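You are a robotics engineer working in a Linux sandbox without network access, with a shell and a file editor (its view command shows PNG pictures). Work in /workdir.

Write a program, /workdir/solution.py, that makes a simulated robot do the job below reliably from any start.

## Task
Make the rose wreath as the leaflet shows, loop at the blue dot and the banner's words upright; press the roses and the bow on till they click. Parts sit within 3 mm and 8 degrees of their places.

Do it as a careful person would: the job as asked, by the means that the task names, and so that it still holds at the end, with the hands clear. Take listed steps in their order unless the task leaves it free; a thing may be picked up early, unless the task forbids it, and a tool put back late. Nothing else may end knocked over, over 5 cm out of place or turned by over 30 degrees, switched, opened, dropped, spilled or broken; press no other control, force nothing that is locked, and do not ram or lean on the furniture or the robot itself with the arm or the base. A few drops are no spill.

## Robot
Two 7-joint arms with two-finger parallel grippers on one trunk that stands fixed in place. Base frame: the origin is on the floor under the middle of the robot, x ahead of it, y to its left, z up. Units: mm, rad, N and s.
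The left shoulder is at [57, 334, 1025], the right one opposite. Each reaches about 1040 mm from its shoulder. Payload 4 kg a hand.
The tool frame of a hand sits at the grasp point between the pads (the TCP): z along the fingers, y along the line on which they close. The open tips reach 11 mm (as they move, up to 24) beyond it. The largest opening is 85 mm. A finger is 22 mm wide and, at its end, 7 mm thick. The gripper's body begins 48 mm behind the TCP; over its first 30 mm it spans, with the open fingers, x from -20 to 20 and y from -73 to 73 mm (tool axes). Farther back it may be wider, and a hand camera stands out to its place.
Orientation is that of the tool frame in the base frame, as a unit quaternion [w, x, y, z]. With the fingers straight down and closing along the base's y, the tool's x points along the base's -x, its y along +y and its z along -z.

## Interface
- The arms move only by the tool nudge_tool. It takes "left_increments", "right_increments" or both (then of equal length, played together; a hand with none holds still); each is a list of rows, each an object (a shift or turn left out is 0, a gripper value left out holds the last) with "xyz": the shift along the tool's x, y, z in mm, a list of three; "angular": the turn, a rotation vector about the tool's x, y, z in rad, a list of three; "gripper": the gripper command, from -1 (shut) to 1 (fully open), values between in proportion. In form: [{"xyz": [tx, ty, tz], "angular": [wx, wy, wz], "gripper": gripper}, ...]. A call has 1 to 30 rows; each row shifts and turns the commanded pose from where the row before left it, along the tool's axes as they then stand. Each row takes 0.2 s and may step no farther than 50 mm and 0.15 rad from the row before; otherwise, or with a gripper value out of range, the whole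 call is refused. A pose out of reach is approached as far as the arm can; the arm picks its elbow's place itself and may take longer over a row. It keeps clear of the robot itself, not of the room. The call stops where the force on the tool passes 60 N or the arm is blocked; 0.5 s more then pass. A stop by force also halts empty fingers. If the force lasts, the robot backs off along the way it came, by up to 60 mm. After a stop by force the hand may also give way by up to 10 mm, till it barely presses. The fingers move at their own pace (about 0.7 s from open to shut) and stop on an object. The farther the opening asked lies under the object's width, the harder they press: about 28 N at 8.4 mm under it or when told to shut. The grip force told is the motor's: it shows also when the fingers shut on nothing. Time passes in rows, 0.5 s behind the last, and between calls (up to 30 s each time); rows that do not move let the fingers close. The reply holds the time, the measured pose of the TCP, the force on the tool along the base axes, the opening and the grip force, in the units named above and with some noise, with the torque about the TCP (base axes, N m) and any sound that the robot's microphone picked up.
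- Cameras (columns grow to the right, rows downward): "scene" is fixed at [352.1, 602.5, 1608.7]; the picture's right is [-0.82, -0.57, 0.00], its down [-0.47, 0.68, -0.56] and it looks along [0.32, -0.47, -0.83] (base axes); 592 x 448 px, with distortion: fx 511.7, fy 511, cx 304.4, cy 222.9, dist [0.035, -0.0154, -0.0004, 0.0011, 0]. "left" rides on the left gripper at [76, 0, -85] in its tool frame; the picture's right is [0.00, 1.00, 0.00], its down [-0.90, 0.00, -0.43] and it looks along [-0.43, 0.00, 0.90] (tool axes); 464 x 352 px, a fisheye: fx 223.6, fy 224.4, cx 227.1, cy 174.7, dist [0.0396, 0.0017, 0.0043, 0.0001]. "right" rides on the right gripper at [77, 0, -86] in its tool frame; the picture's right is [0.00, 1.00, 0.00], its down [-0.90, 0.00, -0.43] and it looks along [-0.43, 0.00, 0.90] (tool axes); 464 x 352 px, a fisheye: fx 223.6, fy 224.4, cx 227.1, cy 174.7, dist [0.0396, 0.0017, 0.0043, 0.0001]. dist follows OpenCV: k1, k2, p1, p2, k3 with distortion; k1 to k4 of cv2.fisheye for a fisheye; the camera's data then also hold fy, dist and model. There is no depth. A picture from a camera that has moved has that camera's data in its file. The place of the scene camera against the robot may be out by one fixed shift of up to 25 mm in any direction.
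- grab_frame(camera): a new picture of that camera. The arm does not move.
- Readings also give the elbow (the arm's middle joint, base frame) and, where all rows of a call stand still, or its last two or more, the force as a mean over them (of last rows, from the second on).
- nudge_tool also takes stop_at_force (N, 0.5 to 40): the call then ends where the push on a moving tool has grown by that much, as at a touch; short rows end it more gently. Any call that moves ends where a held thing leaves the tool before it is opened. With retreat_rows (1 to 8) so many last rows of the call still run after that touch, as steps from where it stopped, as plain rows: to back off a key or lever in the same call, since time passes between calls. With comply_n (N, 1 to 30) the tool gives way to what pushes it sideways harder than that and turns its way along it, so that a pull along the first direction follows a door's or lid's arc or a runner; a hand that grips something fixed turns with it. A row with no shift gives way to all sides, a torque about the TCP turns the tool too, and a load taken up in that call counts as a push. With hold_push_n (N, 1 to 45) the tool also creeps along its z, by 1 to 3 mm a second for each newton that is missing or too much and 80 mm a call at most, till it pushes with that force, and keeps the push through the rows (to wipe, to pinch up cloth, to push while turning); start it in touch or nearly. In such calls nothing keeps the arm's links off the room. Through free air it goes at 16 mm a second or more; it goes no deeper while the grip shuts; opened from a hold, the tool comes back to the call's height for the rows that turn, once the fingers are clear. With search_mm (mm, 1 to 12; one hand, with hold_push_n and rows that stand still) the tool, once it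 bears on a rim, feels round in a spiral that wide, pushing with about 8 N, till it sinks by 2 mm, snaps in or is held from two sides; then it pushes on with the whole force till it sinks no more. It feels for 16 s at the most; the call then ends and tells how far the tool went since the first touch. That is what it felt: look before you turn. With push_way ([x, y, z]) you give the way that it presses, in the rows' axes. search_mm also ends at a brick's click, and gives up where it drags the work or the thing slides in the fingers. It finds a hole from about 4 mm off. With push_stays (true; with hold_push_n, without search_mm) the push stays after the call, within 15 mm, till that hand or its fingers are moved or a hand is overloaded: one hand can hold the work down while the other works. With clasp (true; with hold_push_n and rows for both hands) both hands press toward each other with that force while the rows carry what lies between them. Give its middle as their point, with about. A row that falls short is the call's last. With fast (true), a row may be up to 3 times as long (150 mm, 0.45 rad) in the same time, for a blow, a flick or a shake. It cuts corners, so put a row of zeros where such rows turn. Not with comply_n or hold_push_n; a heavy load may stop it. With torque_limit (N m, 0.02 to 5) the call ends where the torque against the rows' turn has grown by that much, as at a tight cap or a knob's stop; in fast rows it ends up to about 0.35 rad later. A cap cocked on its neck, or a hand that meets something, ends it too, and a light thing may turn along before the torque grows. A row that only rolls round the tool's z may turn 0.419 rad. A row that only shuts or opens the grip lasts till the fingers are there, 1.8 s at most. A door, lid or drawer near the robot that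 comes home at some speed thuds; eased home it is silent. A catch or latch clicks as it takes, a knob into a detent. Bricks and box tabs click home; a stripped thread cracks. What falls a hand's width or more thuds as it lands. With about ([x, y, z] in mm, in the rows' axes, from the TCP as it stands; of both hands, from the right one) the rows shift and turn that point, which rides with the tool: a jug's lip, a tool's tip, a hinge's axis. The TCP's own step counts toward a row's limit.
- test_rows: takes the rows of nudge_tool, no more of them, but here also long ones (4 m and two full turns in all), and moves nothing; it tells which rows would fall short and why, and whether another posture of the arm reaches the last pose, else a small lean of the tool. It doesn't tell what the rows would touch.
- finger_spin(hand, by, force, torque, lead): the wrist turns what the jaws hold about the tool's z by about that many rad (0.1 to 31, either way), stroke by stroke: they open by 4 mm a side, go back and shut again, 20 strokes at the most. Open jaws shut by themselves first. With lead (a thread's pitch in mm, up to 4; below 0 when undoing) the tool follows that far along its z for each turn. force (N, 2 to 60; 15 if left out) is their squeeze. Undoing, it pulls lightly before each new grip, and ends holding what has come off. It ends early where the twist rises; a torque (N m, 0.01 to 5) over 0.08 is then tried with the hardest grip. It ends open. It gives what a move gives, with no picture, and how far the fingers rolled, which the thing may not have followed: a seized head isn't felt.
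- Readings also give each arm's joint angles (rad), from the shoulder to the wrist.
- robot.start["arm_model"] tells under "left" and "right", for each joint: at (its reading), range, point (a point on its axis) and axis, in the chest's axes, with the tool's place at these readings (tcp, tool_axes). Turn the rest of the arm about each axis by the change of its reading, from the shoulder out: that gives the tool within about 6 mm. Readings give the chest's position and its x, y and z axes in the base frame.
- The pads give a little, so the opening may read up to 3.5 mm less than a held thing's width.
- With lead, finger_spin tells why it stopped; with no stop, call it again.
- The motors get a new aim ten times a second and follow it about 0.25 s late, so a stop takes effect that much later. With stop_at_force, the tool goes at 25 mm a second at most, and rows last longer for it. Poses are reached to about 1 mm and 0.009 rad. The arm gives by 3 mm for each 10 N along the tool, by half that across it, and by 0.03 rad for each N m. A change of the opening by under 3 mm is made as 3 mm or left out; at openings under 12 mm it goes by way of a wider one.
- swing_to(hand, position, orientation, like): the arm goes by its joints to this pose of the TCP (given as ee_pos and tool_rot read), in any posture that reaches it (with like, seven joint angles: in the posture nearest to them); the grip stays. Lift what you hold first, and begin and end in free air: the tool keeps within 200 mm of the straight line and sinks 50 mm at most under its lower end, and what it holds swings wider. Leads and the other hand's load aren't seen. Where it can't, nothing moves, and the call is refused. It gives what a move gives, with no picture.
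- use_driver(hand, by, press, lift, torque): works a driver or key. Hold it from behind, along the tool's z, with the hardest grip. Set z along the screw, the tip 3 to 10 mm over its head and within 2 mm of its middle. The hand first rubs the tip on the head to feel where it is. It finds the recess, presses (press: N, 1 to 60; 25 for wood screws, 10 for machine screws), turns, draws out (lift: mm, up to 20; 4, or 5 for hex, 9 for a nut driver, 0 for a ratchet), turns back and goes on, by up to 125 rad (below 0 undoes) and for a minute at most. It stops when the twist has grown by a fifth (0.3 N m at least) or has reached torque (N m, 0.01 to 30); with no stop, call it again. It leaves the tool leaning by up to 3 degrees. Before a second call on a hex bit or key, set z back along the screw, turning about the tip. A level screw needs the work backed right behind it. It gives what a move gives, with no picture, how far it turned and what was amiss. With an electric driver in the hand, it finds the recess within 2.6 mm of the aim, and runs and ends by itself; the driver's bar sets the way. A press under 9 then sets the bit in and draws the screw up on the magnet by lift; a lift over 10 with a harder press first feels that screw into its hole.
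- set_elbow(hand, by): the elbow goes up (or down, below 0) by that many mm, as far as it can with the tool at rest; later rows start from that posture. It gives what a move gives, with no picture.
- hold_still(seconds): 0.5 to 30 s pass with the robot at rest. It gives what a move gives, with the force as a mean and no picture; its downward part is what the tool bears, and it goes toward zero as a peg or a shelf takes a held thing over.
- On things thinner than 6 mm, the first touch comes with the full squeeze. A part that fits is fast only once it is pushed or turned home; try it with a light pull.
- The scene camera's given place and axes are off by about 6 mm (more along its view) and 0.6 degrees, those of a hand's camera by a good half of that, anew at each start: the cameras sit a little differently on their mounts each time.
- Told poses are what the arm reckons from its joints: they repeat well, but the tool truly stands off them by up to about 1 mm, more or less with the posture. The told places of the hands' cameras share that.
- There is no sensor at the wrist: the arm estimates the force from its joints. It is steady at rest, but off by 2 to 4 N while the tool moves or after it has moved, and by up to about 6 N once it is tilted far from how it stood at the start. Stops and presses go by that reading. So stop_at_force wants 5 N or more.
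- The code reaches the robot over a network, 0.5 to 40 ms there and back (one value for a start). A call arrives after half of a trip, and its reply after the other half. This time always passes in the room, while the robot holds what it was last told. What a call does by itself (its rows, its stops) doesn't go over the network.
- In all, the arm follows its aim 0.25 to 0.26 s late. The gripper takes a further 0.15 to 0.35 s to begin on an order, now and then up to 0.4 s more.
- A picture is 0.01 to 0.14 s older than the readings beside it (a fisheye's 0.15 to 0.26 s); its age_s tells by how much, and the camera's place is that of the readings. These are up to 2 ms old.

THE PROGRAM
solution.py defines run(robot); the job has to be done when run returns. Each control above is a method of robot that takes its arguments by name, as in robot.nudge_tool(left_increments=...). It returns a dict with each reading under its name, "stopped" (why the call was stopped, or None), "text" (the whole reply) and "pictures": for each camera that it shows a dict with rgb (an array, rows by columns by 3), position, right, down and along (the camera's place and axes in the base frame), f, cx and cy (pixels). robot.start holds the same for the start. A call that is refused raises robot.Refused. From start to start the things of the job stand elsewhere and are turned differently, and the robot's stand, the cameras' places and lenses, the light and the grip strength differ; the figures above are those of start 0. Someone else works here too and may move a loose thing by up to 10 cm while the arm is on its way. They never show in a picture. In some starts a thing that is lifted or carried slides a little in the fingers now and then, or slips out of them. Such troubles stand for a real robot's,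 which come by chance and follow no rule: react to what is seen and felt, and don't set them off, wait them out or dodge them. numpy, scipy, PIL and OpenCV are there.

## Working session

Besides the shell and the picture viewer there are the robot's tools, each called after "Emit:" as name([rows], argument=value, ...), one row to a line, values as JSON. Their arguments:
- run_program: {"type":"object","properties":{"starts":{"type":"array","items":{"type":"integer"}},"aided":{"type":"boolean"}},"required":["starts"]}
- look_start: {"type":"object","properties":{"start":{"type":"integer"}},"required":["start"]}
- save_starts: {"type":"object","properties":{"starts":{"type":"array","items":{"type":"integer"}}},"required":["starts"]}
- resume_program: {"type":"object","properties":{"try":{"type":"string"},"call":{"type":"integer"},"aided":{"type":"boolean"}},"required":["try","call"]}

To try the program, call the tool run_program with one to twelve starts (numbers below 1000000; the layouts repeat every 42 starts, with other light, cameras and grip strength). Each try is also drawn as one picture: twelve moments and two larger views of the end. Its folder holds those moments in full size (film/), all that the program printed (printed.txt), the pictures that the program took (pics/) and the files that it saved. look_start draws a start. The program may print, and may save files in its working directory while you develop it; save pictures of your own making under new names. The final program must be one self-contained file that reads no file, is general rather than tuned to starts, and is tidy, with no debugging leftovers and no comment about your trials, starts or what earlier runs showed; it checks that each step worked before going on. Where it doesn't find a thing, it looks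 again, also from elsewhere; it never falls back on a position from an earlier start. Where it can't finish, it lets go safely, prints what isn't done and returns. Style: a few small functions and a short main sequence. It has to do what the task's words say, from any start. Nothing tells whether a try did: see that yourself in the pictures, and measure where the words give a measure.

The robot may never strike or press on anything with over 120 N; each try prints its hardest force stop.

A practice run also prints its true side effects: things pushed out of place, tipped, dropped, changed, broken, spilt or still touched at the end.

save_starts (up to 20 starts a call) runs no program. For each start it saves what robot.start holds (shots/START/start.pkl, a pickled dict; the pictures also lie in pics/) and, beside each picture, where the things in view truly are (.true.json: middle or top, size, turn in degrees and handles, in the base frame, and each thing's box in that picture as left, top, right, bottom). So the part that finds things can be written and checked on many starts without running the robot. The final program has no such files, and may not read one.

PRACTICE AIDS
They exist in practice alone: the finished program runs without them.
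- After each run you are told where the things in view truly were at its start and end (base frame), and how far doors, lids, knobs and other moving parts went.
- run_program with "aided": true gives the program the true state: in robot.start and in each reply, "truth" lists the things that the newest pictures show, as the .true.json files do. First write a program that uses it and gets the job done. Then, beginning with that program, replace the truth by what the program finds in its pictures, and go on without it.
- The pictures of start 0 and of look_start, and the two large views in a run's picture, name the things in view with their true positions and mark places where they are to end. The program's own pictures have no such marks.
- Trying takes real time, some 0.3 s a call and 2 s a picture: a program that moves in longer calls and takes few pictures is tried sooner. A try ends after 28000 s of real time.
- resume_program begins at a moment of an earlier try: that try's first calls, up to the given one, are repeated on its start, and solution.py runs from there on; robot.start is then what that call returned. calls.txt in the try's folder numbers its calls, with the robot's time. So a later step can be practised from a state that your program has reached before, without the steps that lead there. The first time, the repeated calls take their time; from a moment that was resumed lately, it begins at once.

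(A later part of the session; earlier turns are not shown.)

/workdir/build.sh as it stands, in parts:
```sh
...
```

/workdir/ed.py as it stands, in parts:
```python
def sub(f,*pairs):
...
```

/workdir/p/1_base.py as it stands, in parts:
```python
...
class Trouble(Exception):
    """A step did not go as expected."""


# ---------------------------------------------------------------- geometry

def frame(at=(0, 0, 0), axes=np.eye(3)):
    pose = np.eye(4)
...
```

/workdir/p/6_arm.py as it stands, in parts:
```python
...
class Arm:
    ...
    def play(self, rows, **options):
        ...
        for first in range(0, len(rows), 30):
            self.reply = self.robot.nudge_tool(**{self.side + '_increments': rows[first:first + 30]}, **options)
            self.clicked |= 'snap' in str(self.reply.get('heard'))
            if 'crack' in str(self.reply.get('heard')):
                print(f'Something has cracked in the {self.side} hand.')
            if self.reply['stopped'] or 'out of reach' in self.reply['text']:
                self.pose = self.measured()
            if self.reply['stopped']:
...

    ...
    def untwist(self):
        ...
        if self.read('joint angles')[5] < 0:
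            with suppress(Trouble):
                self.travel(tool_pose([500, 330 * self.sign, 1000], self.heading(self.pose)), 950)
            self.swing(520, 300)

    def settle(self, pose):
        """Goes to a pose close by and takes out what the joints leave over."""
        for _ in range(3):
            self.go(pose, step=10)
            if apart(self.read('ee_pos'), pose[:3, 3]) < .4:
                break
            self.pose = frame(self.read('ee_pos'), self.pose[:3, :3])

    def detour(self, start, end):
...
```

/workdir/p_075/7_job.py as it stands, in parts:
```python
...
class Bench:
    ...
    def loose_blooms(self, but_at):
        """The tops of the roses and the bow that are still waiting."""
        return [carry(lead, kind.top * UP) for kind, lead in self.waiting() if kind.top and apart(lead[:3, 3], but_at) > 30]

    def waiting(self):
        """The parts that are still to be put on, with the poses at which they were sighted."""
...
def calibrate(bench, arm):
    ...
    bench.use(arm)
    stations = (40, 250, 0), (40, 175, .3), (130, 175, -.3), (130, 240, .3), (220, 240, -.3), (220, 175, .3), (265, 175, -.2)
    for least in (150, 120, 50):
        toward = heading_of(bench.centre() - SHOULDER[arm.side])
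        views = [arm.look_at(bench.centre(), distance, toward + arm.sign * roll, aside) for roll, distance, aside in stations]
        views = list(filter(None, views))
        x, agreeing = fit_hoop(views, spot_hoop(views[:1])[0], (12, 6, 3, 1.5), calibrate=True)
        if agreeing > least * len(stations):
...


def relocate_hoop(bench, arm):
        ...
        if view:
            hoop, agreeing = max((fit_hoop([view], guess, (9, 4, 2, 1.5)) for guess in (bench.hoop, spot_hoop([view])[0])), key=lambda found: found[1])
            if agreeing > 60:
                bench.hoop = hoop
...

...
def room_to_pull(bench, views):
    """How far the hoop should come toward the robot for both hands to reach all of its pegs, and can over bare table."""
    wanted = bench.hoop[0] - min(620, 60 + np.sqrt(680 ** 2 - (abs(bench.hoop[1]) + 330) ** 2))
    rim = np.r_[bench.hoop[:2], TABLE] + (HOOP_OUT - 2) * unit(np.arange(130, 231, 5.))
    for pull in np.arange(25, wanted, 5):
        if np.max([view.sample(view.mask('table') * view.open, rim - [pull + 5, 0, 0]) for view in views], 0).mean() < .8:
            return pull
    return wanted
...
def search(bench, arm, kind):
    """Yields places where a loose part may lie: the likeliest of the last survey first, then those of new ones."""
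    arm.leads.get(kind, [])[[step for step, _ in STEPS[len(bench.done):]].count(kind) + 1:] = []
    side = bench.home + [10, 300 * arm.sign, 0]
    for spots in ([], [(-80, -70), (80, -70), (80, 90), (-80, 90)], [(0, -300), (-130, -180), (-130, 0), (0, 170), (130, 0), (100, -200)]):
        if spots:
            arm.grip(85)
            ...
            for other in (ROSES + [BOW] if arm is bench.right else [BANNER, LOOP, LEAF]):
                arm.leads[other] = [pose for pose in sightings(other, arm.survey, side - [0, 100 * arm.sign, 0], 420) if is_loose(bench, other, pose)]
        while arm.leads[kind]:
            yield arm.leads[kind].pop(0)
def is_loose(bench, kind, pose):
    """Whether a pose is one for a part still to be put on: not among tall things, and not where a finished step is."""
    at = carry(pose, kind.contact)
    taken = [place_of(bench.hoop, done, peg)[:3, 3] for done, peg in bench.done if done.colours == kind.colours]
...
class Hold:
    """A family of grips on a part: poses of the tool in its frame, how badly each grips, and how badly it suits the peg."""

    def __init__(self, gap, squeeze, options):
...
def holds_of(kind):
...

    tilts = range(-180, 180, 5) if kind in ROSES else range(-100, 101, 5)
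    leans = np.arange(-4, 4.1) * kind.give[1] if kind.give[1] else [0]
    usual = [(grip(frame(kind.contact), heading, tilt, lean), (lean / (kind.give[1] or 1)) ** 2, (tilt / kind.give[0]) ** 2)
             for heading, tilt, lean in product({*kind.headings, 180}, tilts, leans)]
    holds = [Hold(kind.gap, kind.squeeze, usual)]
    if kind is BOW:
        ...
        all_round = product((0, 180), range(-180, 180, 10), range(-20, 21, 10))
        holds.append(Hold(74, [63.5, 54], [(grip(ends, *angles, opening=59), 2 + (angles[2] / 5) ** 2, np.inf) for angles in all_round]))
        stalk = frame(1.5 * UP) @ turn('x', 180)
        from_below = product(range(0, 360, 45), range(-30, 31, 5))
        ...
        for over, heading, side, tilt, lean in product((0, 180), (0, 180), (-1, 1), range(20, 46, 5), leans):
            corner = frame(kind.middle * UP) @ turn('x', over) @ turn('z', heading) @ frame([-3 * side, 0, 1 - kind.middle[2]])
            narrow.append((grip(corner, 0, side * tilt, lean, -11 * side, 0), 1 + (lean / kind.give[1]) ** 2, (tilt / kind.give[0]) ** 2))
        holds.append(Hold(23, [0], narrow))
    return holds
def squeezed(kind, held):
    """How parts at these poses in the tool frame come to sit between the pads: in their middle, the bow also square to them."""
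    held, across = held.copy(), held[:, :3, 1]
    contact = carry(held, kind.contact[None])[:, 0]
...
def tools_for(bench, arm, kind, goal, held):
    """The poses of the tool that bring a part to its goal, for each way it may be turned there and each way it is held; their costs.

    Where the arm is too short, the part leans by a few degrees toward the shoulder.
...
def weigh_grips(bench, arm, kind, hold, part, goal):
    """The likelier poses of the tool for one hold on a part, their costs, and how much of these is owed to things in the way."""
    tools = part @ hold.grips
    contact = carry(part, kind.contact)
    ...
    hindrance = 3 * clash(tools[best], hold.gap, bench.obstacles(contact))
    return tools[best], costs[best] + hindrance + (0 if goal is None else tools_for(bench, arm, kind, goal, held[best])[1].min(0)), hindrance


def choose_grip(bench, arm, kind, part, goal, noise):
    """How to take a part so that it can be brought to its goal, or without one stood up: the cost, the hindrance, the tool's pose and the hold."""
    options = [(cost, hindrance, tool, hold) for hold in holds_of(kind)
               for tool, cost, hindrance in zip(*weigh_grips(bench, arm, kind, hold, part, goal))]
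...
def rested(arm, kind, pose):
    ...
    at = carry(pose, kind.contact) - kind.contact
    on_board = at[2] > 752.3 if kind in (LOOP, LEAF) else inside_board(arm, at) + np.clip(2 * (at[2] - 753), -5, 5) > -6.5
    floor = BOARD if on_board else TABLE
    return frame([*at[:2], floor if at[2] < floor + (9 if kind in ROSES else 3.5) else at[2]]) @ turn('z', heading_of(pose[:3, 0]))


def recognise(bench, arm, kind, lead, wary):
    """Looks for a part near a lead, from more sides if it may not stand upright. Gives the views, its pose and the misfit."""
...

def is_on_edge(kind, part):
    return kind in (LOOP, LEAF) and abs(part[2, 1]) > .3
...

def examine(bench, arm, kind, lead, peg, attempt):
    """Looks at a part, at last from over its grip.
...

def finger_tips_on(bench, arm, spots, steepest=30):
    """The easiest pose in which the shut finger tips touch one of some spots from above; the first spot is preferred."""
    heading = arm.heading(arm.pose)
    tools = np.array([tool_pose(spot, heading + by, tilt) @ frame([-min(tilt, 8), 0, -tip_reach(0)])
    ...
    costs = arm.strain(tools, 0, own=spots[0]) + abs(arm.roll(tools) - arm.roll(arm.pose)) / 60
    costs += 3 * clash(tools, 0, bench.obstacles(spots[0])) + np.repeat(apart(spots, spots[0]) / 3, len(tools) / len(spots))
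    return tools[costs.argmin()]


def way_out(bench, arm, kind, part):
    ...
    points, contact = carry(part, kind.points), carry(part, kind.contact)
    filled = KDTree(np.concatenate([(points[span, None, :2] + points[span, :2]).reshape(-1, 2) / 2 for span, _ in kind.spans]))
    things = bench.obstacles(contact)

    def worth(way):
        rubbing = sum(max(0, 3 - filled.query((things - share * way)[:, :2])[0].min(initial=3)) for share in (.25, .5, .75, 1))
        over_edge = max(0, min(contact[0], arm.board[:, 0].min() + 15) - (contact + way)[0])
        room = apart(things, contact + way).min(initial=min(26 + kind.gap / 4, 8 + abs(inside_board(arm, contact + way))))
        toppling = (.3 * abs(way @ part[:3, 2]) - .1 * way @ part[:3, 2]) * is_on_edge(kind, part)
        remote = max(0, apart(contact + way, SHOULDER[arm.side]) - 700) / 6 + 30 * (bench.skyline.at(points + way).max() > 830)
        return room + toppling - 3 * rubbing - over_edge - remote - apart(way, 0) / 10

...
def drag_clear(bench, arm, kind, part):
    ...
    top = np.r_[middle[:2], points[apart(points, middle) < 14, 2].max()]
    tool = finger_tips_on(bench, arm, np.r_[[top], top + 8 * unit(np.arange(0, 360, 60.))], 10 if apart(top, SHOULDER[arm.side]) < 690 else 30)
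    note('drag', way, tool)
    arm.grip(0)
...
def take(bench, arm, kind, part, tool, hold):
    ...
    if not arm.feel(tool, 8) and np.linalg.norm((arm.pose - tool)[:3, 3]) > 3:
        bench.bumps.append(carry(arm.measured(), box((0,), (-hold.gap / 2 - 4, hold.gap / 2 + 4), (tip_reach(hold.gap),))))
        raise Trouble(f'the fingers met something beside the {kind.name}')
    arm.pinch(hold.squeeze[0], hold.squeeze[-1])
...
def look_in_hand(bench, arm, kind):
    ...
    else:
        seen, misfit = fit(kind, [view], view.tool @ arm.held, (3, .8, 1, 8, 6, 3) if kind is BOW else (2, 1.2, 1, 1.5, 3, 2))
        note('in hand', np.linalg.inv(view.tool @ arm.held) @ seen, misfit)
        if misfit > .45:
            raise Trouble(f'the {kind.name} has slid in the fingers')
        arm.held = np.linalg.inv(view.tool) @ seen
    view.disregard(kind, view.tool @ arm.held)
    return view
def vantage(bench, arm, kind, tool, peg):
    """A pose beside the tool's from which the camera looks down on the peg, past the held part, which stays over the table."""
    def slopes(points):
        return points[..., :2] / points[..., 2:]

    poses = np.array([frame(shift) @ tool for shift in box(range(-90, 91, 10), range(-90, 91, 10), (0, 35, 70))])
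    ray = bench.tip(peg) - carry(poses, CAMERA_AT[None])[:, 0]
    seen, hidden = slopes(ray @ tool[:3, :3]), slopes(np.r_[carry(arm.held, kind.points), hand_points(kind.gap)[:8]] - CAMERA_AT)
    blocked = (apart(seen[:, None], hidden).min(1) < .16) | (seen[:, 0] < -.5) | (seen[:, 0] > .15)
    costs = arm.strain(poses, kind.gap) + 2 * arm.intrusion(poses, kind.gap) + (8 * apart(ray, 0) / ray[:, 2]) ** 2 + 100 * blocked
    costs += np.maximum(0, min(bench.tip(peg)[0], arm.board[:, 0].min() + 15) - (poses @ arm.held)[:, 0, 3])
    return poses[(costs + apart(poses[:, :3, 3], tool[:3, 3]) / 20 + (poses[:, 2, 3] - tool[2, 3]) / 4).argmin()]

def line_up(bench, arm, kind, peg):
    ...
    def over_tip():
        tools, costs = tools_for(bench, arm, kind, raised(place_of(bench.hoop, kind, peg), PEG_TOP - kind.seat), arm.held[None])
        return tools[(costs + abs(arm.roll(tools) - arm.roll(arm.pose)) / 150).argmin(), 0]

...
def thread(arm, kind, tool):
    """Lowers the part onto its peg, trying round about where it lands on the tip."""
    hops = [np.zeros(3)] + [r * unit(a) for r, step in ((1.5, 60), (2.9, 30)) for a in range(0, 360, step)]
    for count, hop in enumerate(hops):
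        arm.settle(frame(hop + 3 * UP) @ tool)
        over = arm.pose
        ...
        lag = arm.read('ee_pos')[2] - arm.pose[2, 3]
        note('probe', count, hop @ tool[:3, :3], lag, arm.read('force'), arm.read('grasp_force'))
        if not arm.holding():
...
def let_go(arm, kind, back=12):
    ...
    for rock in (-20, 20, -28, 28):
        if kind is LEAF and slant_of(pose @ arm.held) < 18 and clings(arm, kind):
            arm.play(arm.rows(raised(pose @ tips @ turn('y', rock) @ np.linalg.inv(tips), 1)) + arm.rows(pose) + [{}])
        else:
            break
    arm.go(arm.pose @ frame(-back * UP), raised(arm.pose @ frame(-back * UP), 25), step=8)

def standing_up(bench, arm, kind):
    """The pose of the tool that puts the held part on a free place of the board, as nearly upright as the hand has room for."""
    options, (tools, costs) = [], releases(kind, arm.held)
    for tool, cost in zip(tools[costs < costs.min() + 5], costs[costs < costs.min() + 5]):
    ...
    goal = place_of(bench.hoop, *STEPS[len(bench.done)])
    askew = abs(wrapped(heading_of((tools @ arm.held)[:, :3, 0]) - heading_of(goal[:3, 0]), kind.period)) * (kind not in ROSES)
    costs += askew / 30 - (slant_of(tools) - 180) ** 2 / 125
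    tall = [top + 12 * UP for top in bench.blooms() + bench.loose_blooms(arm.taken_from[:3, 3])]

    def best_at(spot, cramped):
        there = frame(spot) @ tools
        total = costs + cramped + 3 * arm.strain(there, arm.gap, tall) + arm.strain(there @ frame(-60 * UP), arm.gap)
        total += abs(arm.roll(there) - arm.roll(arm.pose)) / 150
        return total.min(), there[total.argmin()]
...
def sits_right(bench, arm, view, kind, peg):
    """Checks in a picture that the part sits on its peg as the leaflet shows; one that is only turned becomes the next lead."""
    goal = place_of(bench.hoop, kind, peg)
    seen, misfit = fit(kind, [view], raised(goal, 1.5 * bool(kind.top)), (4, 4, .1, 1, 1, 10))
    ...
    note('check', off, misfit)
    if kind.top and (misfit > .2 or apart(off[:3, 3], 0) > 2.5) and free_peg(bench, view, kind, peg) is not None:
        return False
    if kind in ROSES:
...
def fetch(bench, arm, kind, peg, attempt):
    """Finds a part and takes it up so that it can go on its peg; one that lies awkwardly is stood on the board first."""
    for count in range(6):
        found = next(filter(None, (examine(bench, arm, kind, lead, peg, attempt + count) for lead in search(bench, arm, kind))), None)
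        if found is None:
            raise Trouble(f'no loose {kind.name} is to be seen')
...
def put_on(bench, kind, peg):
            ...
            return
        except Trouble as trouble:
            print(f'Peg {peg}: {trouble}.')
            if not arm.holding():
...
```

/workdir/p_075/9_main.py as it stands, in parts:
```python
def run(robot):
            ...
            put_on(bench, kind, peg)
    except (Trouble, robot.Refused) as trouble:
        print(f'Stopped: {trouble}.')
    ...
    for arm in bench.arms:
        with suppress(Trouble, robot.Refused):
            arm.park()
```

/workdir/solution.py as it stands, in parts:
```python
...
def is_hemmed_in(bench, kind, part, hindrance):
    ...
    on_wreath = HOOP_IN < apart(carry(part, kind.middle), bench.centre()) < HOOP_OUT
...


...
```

```bash
cd /workdir; grep -l CRASH runs/0[5-7]*/log.txt; cat > tidy2.py <<'E'
from ed import *
sub(B,'''    """A step did not go as expected."""
''','''    """A step did not go as expected."""


# The numerical routines raise the last two where a picture shows nothing that they can use.
SETBACKS = Trouble, ValueError, cv2.error
''')
sub(J,'''        return [carry(lead, kind.top * UP) for kind, lead in self.waiting() if kind.top and apart(lead[:3, 3], but_at) > 30]
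''','''        return [carry(lead, kind.top * UP) for kind, lead in self.waiting()
                if kind.top and apart(lead[:3, 3], but_at) > 30]
''',
'''    stations = (40, 250, 0), (40, 175, .3), (130, 175, -.3), (130, 240, .3), (220, 240, -.3), (220, 175, .3), (265, 175, -.2)
''','''    stations = [(40, 250, 0), (40, 175, .3), (130, 175, -.3), (130, 240, .3), (220, 240, -.3), (220, 175, .3),
                (265, 175, -.2)]
''',
'''        views = [arm.look_at(bench.centre(), distance, toward + arm.sign * roll, aside) for roll, distance, aside in stations]
''','''        views = [arm.look_at(bench.centre(), distance, toward + arm.sign * roll, aside)
                 for roll, distance, aside in stations]
''',
'''            hoop, agreeing = max((fit_hoop([view], guess, (9, 4, 2, 1.5)) for guess in (bench.hoop, spot_hoop([view])[0])), key=lambda found: found[1])
''','''            fits = [fit_hoop([view], guess, (9, 4, 2, 1.5)) for guess in (bench.hoop, spot_hoop([view])[0])]
            hoop, agreeing = max(fits, key=lambda found: found[1])
''',
'''    """How far the hoop should come toward the robot for both hands to reach all of its pegs, and can over bare table."""
''','''    """How far the hoop should come toward the robot for both hands to reach all pegs, and can over bare table."""
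''',
'''        if np.max([view.sample(view.mask('table') * view.open, rim - [pull + 5, 0, 0]) for view in views], 0).mean() < .8:
''','''        bare = [view.sample(view.mask('table') * view.open, rim - [pull + 5, 0, 0]) for view in views]
        if np.max(bare, 0).mean() < .8:
''',
'''    arm.leads.get(kind, [])[[step for step, _ in STEPS[len(bench.done):]].count(kind) + 1:] = []
    side = bench.home + [10, 300 * arm.sign, 0]
    for spots in ([], [(-80, -70), (80, -70), (80, 90), (-80, 90)], [(0, -300), (-130, -180), (-130, 0), (0, 170), (130, 0), (100, -200)]):
''','''    needed = [step for step, _ in STEPS[len(bench.done):]].count(kind)
    del arm.leads.get(kind, [])[needed + 1:]
    side = bench.home + [10, 300 * arm.sign, 0]
    over_board = [(-80, -70), (80, -70), (80, 90), (-80, 90)]
    round_about = [(0, -300), (-130, -180), (-130, 0), (0, 170), (130, 0), (100, -200)]
    for spots in ([], over_board, round_about):
''',
'''                arm.leads[other] = [pose for pose in sightings(other, arm.survey, side - [0, 100 * arm.sign, 0], 420) if is_loose(bench, other, pose)]
''','''                poses = sightings(other, arm.survey, side - [0, 100 * arm.sign, 0], 420)
                arm.leads[other] = [pose for pose in poses if is_loose(bench, other, pose)]
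''',
'''    """Whether a pose is one for a part still to be put on: not among tall things, and not where a finished step is."""
''','''    """Whether a pose suits a part still to be put on: not among tall things, and not where a finished step is."""
''',
'''    """A family of grips on a part: poses of the tool in its frame, how badly each grips, and how badly it suits the peg."""
''','''    """A family of grips on a part: poses of the tool in its frame, how badly each grips, how ill it suits the peg."""
''',
'''    usual = [(grip(frame(kind.contact), heading, tilt, lean), (lean / (kind.give[1] or 1)) ** 2, (tilt / kind.give[0]) ** 2)
             for heading, tilt, lean in product({*kind.headings, 180}, tilts, leans)]
''','''    usual = [(grip(frame(kind.contact), heading, tilt, lean), *costs(tilt, lean))
             for heading, tilt, lean in product({*kind.headings, 180}, tilts, leans)]
''',
'''    tilts = range(-180, 180, 5) if kind in ROSES''','''    def costs(tilt, lean, extra=0):
        return extra + (lean / (kind.give[1] or 1)) ** 2, (tilt / kind.give[0]) ** 2

    tilts = range(-180, 180, 5) if kind in ROSES''',
'''        holds.append(Hold(74, [63.5, 54], [(grip(ends, *angles, opening=59), 2 + (angles[2] / 5) ** 2, np.inf) for angles in all_round]))
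''','''        end_to_end = [(grip(ends, *angles, opening=59), 2 + (angles[2] / 5) ** 2, np.inf) for angles in all_round]
        holds.append(Hold(74, [63.5, 54], end_to_end))
''',
'''            corner = frame(kind.middle * UP) @ turn('x', over) @ turn('z', heading) @ frame([-3 * side, 0, 1 - kind.middle[2]])
            narrow.append((grip(corner, 0, side * tilt, lean, -11 * side, 0), 1 + (lean / kind.give[1]) ** 2, (tilt / kind.give[0]) ** 2))
''','''            lying = frame(kind.middle * UP) @ turn('x', over) @ turn('z', heading)
            corner = lying @ frame([-3 * side, 0, 1 - kind.middle[2]])
            narrow.append((grip(corner, 0, side * tilt, lean, -11 * side, 0), *costs(tilt, lean, 1)))
''',
'''    """How parts at these poses in the tool frame come to sit between the pads: in their middle, the bow also square to them."""
''','''    """How parts at these poses in the tool frame come to sit between the pads: centred, the bow also square to them."""
''',
'''    """The poses of the tool that bring a part to its goal, for each way it may be turned there and each way it is held; their costs.
''','''    """Poses of the tool that bring a part to its goal, for each way it may be turned there and be held; their costs.
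''',
'''    """The likelier poses of the tool for one hold on a part, their costs, and how much of these is owed to things in the way."""
''','''    """The likelier poses of the tool for one hold on a part, their costs, and the share owed to things in the way."""
''',
'''    return tools[best], costs[best] + hindrance + (0 if goal is None else tools_for(bench, arm, kind, goal, held[best])[1].min(0)), hindrance
''','''    onward = 0 if goal is None else tools_for(bench, arm, kind, goal, held[best])[1].min(0)
    return tools[best], costs[best] + hindrance + onward, hindrance
''',
'''    """How to take a part so that it can be brought to its goal, or without one stood up: the cost, the hindrance, the tool's pose and the hold."""
''','''    """How to take a part so that it can be brought to its goal, or without one be stood up.

    Gives the cost, the hindrance, the tool's pose and the hold. Noise lets another grip win after one has failed.
    """
''',
'''    on_board = at[2] > 752.3 if kind in (LOOP, LEAF) else inside_board(arm, at) + np.clip(2 * (at[2] - 753), -5, 5) > -6.5
    floor = BOARD if on_board else TABLE
    return frame([*at[:2], floor if at[2] < floor + (9 if kind in ROSES else 3.5) else at[2]]) @ turn('z', heading_of(pose[:3, 0]))
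''','''    if kind in (LOOP, LEAF):
        floor = BOARD if at[2] > 752.3 else TABLE
    else:
        floor = BOARD if inside_board(arm, at) + np.clip(2 * (at[2] - 753), -5, 5) > -6.5 else TABLE
    height = floor if at[2] < floor + (9 if kind in ROSES else 3.5) else at[2]
    return frame([*at[:2], height]) @ turn('z', heading_of(pose[:3, 0]))
''')
between(J,'def recognise(','def is_on_edge(','''def look_round(bench, arm, kind, views, part):
    """Looks at a part from three more sides to tell which way up it lies. Gives all views, its pose and the misfit."""
    heading = arm.heading(arm.pose)
    more = [arm.look_at(carry(part, kind.middle), 165, heading + by, aside, -.35)
            for by, aside in ((90, .35), (180, 0), (270, -.35))]
    views = views + [bench.without_done(view) for view in more if view]
    part, misfit = identify(kind, views, part)
    if kind is LEAF and misfit > .2:
        (upper, lower), both = untangle(kind, views, part)
        note('untangle', upper, lower, both, misfit)
        if both < min(.25, .6 * misfit):
            bench.beneath.append((kind, lower))
            views, part, misfit = [view.disregard(kind, lower) for view in views], upper, both
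    return views, by_its_vein(views, part) if kind is LEAF else part, misfit


def recognise(bench, arm, kind, lead, wary):
    """Looks for a part near a lead, from more sides if it may have fallen. Gives the views, its pose and the misfit."""
    view = arm.look_at(carry(lead, kind.contact), 185)
    if view is None:
        return [], lead, np.inf
    views = [bench.without_done(view)]
    near = [pose for pose in sightings(kind, views, lead[:3, 3], 130, 2.) if is_loose(bench, kind, pose)]
    if lead[2, 3] > HOOP_TOP - 1 and Patch(view, kind, lead).misfit(lead) < .3:
        near.append(lead)
    if not near:
        return views, lead, np.inf
    guesses = [min(near, key=lambda pose: apart(pose[:3, 3], lead[:3, 3]))]
    if kind is WHITE:
        guesses.append(min(tipped_roses(views, guesses[0][:3, 3]), key=Patch(view, kind, guesses[0], 50).misfit))
    fits = [fit(kind, views, guess, (8, 8, 6, kind.rolls, 6, 20), (4, 3, 3, 2, 2)) for guess in guesses]
    part, misfit = min(fits, key=lambda found: found[1])
    note('first', part, misfit)
    if kind is BANNER:  # its words are laid out facing the robot
        return views, part @ turn('z', 180) if part[1, 0] > 0 else part, misfit
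    fallen = slant_of(part) > 8 or kind in (LOOP, LEAF) and part[2, 3] < BOARD + 3.5
    if misfit < (1.3 if wary or kind is BOW else .75) and (wary or fallen or misfit > .11):
        return look_round(bench, arm, kind, views, part)
    return views, part, misfit


''')
between(J,'def examine(','def finger_tips_on(','''def is_convincing(kind, part, misfit, attempt):
    """Whether a fit is good enough to act on; white roses, which are like the table in colour, have to fit better."""
    strictness = 1 if kind is not WHITE else .85 if slant_of(part) > 50 else .6
    return misfit <= min(.3 + .03 * attempt, .45) * strictness


def refit(arm, kind, views, part):
    """Fits a part anew, and once more as standing level where it nearly does; gives its pose and the misfit."""
    part, misfit = fit(kind, views, part, (5, 5, 8, kind.rolls, 6, 10))
    level = rested(arm, kind, part)
    if level is part:
        return part, misfit
    return fit(kind, views, level, (5, 5, .1 if level[2, 3] in (TABLE, BOARD) else 3, .2, .2, 10), (1.5, .7, .7))


def examine(bench, arm, kind, lead, peg, attempt):
    """Looks at a part, at last from over its grip; None if it is not there or cannot be taken.

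    Gives its pose, the tool's pose, the hold (None if it has to be dragged clear) and whether it can go straight on.
    """
    arm.grip(kind.gap)
    bench.beneath.clear()
    views, part, misfit = recognise(bench, arm, kind, lead, attempt > 0)
    bench.clutter, arm.close_up = [clutter_round(kind, views, part)] if len(views) > 1 else [], views
    goal, hover, noise = place_of(bench.hoop, kind, peg), None, attempt / 2
    bearable = max(12, least_cost(bench, arm, kind, goal) + 5) + 4 * attempt
    for _ in range(4):
        if not is_convincing(kind, part, misfit, attempt):
            note('poor', part, misfit)
            return None
        cost, hindrance, tool, hold = choose_grip(bench, arm, kind, rested(arm, kind, part), goal, noise)
        direct = kind is BANNER or cost < bearable and slant_of(part) < (15 if kind in ROSES else 40)
        if not direct:
            cost, hindrance, tool, hold = choose_grip(bench, arm, kind, rested(arm, kind, part), None, noise)
            cost -= 25 * (kind is BOW and slant_of(part) > 150)  # wherever it lies, it takes two turns to right it
        note('plan', kind.name, part, misfit, direct, cost, bearable, hindrance, hold.gap, arm.angles(tool))
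        if cost > 70:
            return (part, tool, None, False) if is_hemmed_in(bench, kind, part, np.inf) else None
        if attempt % 5 < 4 and is_hemmed_in(bench, kind, part, hindrance + max(0, cost - 50)):
            return part, tool, None, False
        before, hover = hover, tool @ frame(-32 * UP)
        if before is not None and np.linalg.norm((hover - before)[:3, 3]) < 12 and angle_between(hover, before) < 20:
            return part, tool, hold, direct
        arm.travel(hover, max(hover[2, 3] + 20, 850))
        views.append(bench.without_done(arm.look()))
        part, misfit = refit(arm, kind, views, part)
        noise = 0
    return None


''')
sub(J,'''    """The easiest pose in which the shut finger tips touch one of some spots from above; the first spot is preferred."""
''','''    """The easiest pose in which the shut finger tips touch one of some spots from above, the first by preference."""
''',
'''    costs += 3 * clash(tools, 0, bench.obstacles(spots[0])) + np.repeat(apart(spots, spots[0]) / 3, len(tools) / len(spots))
''','''    costs += 3 * clash(tools, 0, bench.obstacles(spots[0]))
    costs += np.repeat(apart(spots, spots[0]) / 3, len(tools) // len(spots))
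''',
'''    filled = KDTree(np.concatenate([(points[span, None, :2] + points[span, :2]).reshape(-1, 2) / 2 for span, _ in kind.spans]))
    things = bench.obstacles(contact)
''','''    midpoints = [(points[span, None, :2] + points[span, :2]).reshape(-1, 2) / 2 for span, _ in kind.spans]
    filled, things = KDTree(np.concatenate(midpoints)), bench.obstacles(contact)
''',
'''        rubbing = sum(max(0, 3 - filled.query((things - share * way)[:, :2])[0].min(initial=3)) for share in (.25, .5, .75, 1))
        over_edge = max(0, min(contact[0], arm.board[:, 0].min() + 15) - (contact + way)[0])
        room = apart(things, contact + way).min(initial=min(26 + kind.gap / 4, 8 + abs(inside_board(arm, contact + way))))
''','''        end = contact + way
        rubbing = sum(3 - filled.query((things - share * way)[:, :2])[0].min(initial=3) for share in (.25, .5, .75, 1))
        over_edge = max(0, min(contact[0], arm.board[:, 0].min() + 15) - end[0])
        room = apart(things, end).min(initial=min(26 + kind.gap / 4, 8 + abs(inside_board(arm, end))))
''',
'''        remote = max(0, apart(contact + way, SHOULDER[arm.side]) - 700) / 6 + 30 * (bench.skyline.at(points + way).max() > 830)
''','''        remote = max(0, apart(end, SHOULDER[arm.side]) - 700) / 6 + 30 * (bench.skyline.at(points + way).max() > 830)
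''',
'''    tool = finger_tips_on(bench, arm, np.r_[[top], top + 8 * unit(np.arange(0, 360, 60.))], 10 if apart(top, SHOULDER[arm.side]) < 690 else 30)
''','''    spots = np.r_[[top], top + 8 * unit(np.arange(0, 360, 60.))]
    tool = finger_tips_on(bench, arm, spots, 10 if apart(top, SHOULDER[arm.side]) < 690 else 30)
''',
'''        bench.bumps.append(carry(arm.measured(), box((0,), (-hold.gap / 2 - 4, hold.gap / 2 + 4), (tip_reach(hold.gap),))))
''','''        tips = box((0,), (-hold.gap / 2 - 4, hold.gap / 2 + 4), (tip_reach(hold.gap),))
        bench.bumps.append(carry(arm.measured(), tips))
''',
'''        seen, misfit = fit(kind, [view], view.tool @ arm.held, (3, .8, 1, 8, 6, 3) if kind is BOW else (2, 1.2, 1, 1.5, 3, 2))
        note('in hand', np.linalg.inv(view.tool @ arm.held) @ seen, misfit)
        if misfit > .45:
            raise Trouble(f'the {kind.name} has slid in the fingers')
        arm.held = np.linalg.inv(view.tool) @ seen
''','''        expected = view.tool @ arm.held
        seen, misfit = fit(kind, [view], expected, (3, .8, 1, 8, 6, 3) if kind is BOW else (2, 1.2, 1, 1.5, 3, 2))
        note('in hand', np.linalg.inv(expected) @ seen, misfit)
        if misfit <= .45:
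            arm.held = np.linalg.inv(view.tool) @ seen
        if misfit > .45 or kind in (LOOP, LEAF) and apart(seen[:3, 3], expected[:3, 3]) > 7:
            raise Trouble(f'the {kind.name} has slid in the fingers')
''',
'''    """A pose beside the tool's from which the camera looks down on the peg, past the held part, which stays over the table."""
''','''    """A pose beside the tool's from which the camera sees the peg past the held part, which stays over the table."""
''',
'''    poses = np.array([frame(shift) @ tool for shift in box(range(-90, 91, 10), range(-90, 91, 10), (0, 35, 70))])
''','''    poses = np.array([frame(shift) @ tool for shift in box(range(-90, 91, 10), range(-90, 91, 10), (0, 35, 70))])
''',
'''    seen, hidden = slopes(ray @ tool[:3, :3]), slopes(np.r_[carry(arm.held, kind.points), hand_points(kind.gap)[:8]] - CAMERA_AT)
''','''    seen = slopes(ray @ tool[:3, :3])
    hidden = slopes(np.r_[carry(arm.held, kind.points), hand_points(kind.gap)[:8]] - CAMERA_AT)
''',
'''    costs = arm.strain(poses, kind.gap) + 2 * arm.intrusion(poses, kind.gap) + (8 * apart(ray, 0) / ray[:, 2]) ** 2 + 100 * blocked
''','''    costs = arm.strain(poses, kind.gap) + 2 * arm.intrusion(poses, kind.gap)
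    costs += (8 * apart(ray, 0) / ray[:, 2]) ** 2 + 100 * blocked
''',
'''        tools, costs = tools_for(bench, arm, kind, raised(place_of(bench.hoop, kind, peg), PEG_TOP - kind.seat), arm.held[None])
''','''        goal = raised(place_of(bench.hoop, kind, peg), PEG_TOP - kind.seat)
        tools, costs = tools_for(bench, arm, kind, goal, arm.held[None])
''',
'''    """Lowers the part onto its peg, trying round about where it lands on the tip."""
    hops = [np.zeros(3)] + [r * unit(a) for r, step in ((1.5, 60), (2.9, 30)) for a in range(0, 360, step)]
    for count, hop in enumerate(hops):
''','''    """Lowers the part onto its peg, feeling round about where it lands on the tip."""
    for hop in [np.zeros(3)] + [r * unit(a) for r, step in ((1.5, 60), (2.9, 30)) for a in range(0, 360, step)]:
''',
"note('probe', count, hop","note('probe', 0, hop",
'''        if kind is LEAF and slant_of(pose @ arm.held) < 18 and clings(arm, kind):
            arm.play(arm.rows(raised(pose @ tips @ turn('y', rock) @ np.linalg.inv(tips), 1)) + arm.rows(pose) + [{}])
        else:
            break
''','''        if kind is not LEAF or slant_of(pose @ arm.held) >= 18 or not clings(arm, kind):
            break
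        arm.play(arm.rows(raised(pose @ tips @ turn('y', rock) @ np.linalg.inv(tips), 1)) + arm.rows(pose) + [{}])
''',
'''    """The pose of the tool that puts the held part on a free place of the board, as nearly upright as the hand has room for."""
''','''    """The tool's pose that puts the held part on a free place of the board, as upright as the hand has room for."""
''',
'''    askew = abs(wrapped(heading_of((tools @ arm.held)[:, :3, 0]) - heading_of(goal[:3, 0]), kind.period)) * (kind not in ROSES)
    costs += askew / 30 - (slant_of(tools) - 180) ** 2 / 125
''','''    askew = abs(wrapped(heading_of((tools @ arm.held)[:, :3, 0]) - heading_of(goal[:3, 0]), kind.period))
    costs += askew * (kind not in ROSES) / 30 - (slant_of(tools) - 180) ** 2 / 125
''',
'''        total = costs + cramped + 3 * arm.strain(there, arm.gap, tall) + arm.strain(there @ frame(-60 * UP), arm.gap)
''','''        total = costs + cramped + 3 * arm.strain(there, arm.gap, tall) + arm.strain(there @ frame(-60 * UP), arm.gap)
''',
'''    """Checks in a picture that the part sits on its peg as the leaflet shows; one that is only turned becomes the next lead."""
''','''    """Checks in a picture that the part sits on its peg as it should; one that is only turned becomes the next lead."""
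''',
'''    if kind.top and (misfit > .2 or apart(off[:3, 3], 0) > 2.5) and free_peg(bench, view, kind, peg) is not None:
''','''    if kind.top and (misfit > .2 or apart(off[:3, 3], 0) > 2.5) and free_peg(bench, view, kind, peg) is not None:
''',
'''    """Finds a part and takes it up so that it can go on its peg; one that lies awkwardly is stood on the board first."""
''','''    """Finds a part and takes it so that it can go on its peg; one that lies awkwardly is stood on the board first."""
''',
'''        found = next(filter(None, (examine(bench, arm, kind, lead, peg, attempt + count) for lead in search(bench, arm, kind))), None)
''','''        findings = (examine(bench, arm, kind, lead, peg, attempt + count) for lead in search(bench, arm, kind))
        found = next(filter(None, findings), None)
''',
'''        except Trouble as trouble:
''','''        except SETBACKS as trouble:
''',
'''    with suppress(Trouble):
        back_off(bench, arm, kind)
    raise Trouble(f'the {kind.name} for peg {peg} could not be put on')
''','''    for _ in range(3):
        with suppress(*SETBACKS):
            back_off(bench, arm, kind)
            break
    raise Trouble(f'the {kind.name} for peg {peg} could not be put on')
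''')
sub(A,'''            self.reply = self.robot.nudge_tool(**{self.side + '_increments': rows[first:first + 30]}, **options)
''','''            try:
                self.reply = self.robot.nudge_tool(**{self.side + '_increments': rows[first:first + 30]}, **options)
            except self.robot.Refused as refusal:
                self.pose = self.measured()
                raise Trouble(f'a move of the {self.side} arm was refused: {refusal}') from refusal
''')
sub(M,'except (Trouble, robot.Refused) as trouble','except (*SETBACKS, robot.Refused) as trouble','suppress(Trouble, robot.Refused)','suppress(Trouble)')
E
python tidy2.py; for f in p/*.py; do awk -v f=$f 'length>120{print f":"NR": "$0}' $f; done; grep -n "probe" st.py; cat st.py | head -40
```

```text
runs/050_start19/log.txt
p/7_job.py:407:     return hindrance > 30 if on_wreath else fallen and (is_on_edge(kind, part) or hindrance > (12 if kind in ROSES else 4))
5:        p=re.findall(r'probe (\d+) \[(.*?)\]',blk); s=re.findall(r'seated (\S+)',blk); n=blk.count('gripped')
import re,glob,sys
for f in sorted(glob.glob(f'/workdir/runs/{sys.argv[1]}*/log.txt'),key=lambda f:(f[14:17],int(re.search(r'start(\d+)',f)[1]))):
    o=[]; t=open(f).read()
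    for blk in t.split('===== ')[1:]:
        p=re.findall(r'probe (\d+) \[(.*?)\]',blk); s=re.findall(r'seated (\S+)',blk); n=blk.count('gripped')
        o.append(blk[0]+(p[-1][0] if p else '-')+('(%s)'%s[-1] if s and abs(float(s[-1]))>1.5 else '')+'*'*(n-1)+'!'*blk.count('!!'))
    print(f[14:-8],*o,re.findall(r'end t (\d+)',t))
```

```bash
cd /workdir; python - <<'E'
from ed import *
sub(J,'''    on_wreath = HOOP_IN < apart(carry(part, kind.middle), bench.centre()) < HOOP_OUT
    return hindrance > 30 if on_wreath else fallen and (is_on_edge(kind, part) or hindrance > (12 if kind in ROSES else 4))
''','''    if HOOP_IN < apart(carry(part, kind.middle), bench.centre()) < HOOP_OUT:
        return hindrance > 30
    return fallen and (is_on_edge(kind, part) or hindrance > (12 if kind in ROSES else 4))
''')
sub('st.py',"(p[-1][0] if p else '-')","(str(len(p)-1) if p else '-')")
E
cat > final.sh <<'E'
cd /workdir; cat p/*.py | grep -v '^ *note(' > solution.py; python -c "import solution"; wc -l solution.py; grep -n "note(" solution.py; awk 'length>120{print NR": "length}' solution.py
E
sh final.sh; python - <<'E'
import ast
src=open('/workdir/solution.py').read(); t=ast.parse(src)
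loads={n.id for n in ast.walk(t) if isinstance(n,ast.Name) and isinstance(n.ctx,ast.Load)}|{n.attr for n in ast.walk(t) if isinstance(n,ast.Attribute) and isinstance(n.ctx,ast.Load)}
for n in ast.walk(t):
    if isinstance(n,(ast.FunctionDef,ast.ClassDef)) and n.name not in loads: print('unused def',n.name)
    if isinstance(n,ast.Attribute) and isinstance(n.ctx,ast.Store) and n.attr not in loads: print('unused attr',n.attr)
    if isinstance(n,ast.FunctionDef):
        st={x.id for x in ast.walk(n) if isinstance(x,ast.Name) and isinstance(x.ctx,ast.Store)}|{a.arg for a in n.args.args}
        ld={x.id for x in ast.walk(n) if isinstance(x,ast.Name) and isinstance(x.ctx,ast.Load)}
        if st-ld-{'_','self'}: print(n.name,st-ld)
for n in t.body:
    if isinstance(n,ast.Assign):
        for x in ast.walk(n):
            if isinstance(x,ast.Name) and isinstance(x.ctx,ast.Store) and x.id not in loads: print('unused const',x.id)
    if isinstance(n,(ast.Import,ast.ImportFrom)):
        for a in n.names:
            if (a.asname or a.name) not in loads: print('unused import',a.name)
import builtins,solution
for n in ast.walk(t):
    if isinstance(n,ast.FunctionDef):
        pass
import symtable
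def walk(s):
    for y in s.get_symbols():
        if y.is_global() and y.is_referenced() and not hasattr(solution,y.get_name()) and not hasattr(builtins,y.get_name()): print('undefined',s.get_name(),y.get_name())
    for c in s.get_children(): walk(c)
walk(symtable.symtable(src,'s','exec'))
print(sorted(((n.end_lineno-n.lineno+1,n.name) for n in ast.walk(t) if isinstance(n,ast.FunctionDef)),reverse=True)[:10])
E
grep -n "ahead=\|ahead\b" solution.py | head; grep -n -i "trial\|start [0-9]\|debug\|test" solution.py
```

```text
1716 solution.py
unused def run
unused def __init__
unused def __init__
unused def __init__
unused def __init__
unused def __init__
unused def __init__
unused def __init__
undefined top name
undefined top colour
undefined top peg
[(31, 'examine'), (29, 'holds_of'), (27, 'put_on'), (26, 'sightings'), (25, 'edge_pixels'), (24, 'untangle'), (24, 'fit'), (23, 'search'), (22, 'recognise'), (22, 'line_up')]
825:    def swing(self, ahead, out):
827:        pose = tool_pose([ahead, out * self.sign, 1000], 15 * self.sign)
906:    def look_at(self, target, distance, heading=None, aside=0, ahead=-.17):
910:        ways = (ahead, aside, .985), (-.45, aside, .92), (-.45, aside, 1.15)
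1264:    return cv2.pointPolygonTest(arm.board, tuple(map(float, at[:2])), True)
```

```bash
cd /workdir; sh build.sh
```

```text
1809 solution.py
```

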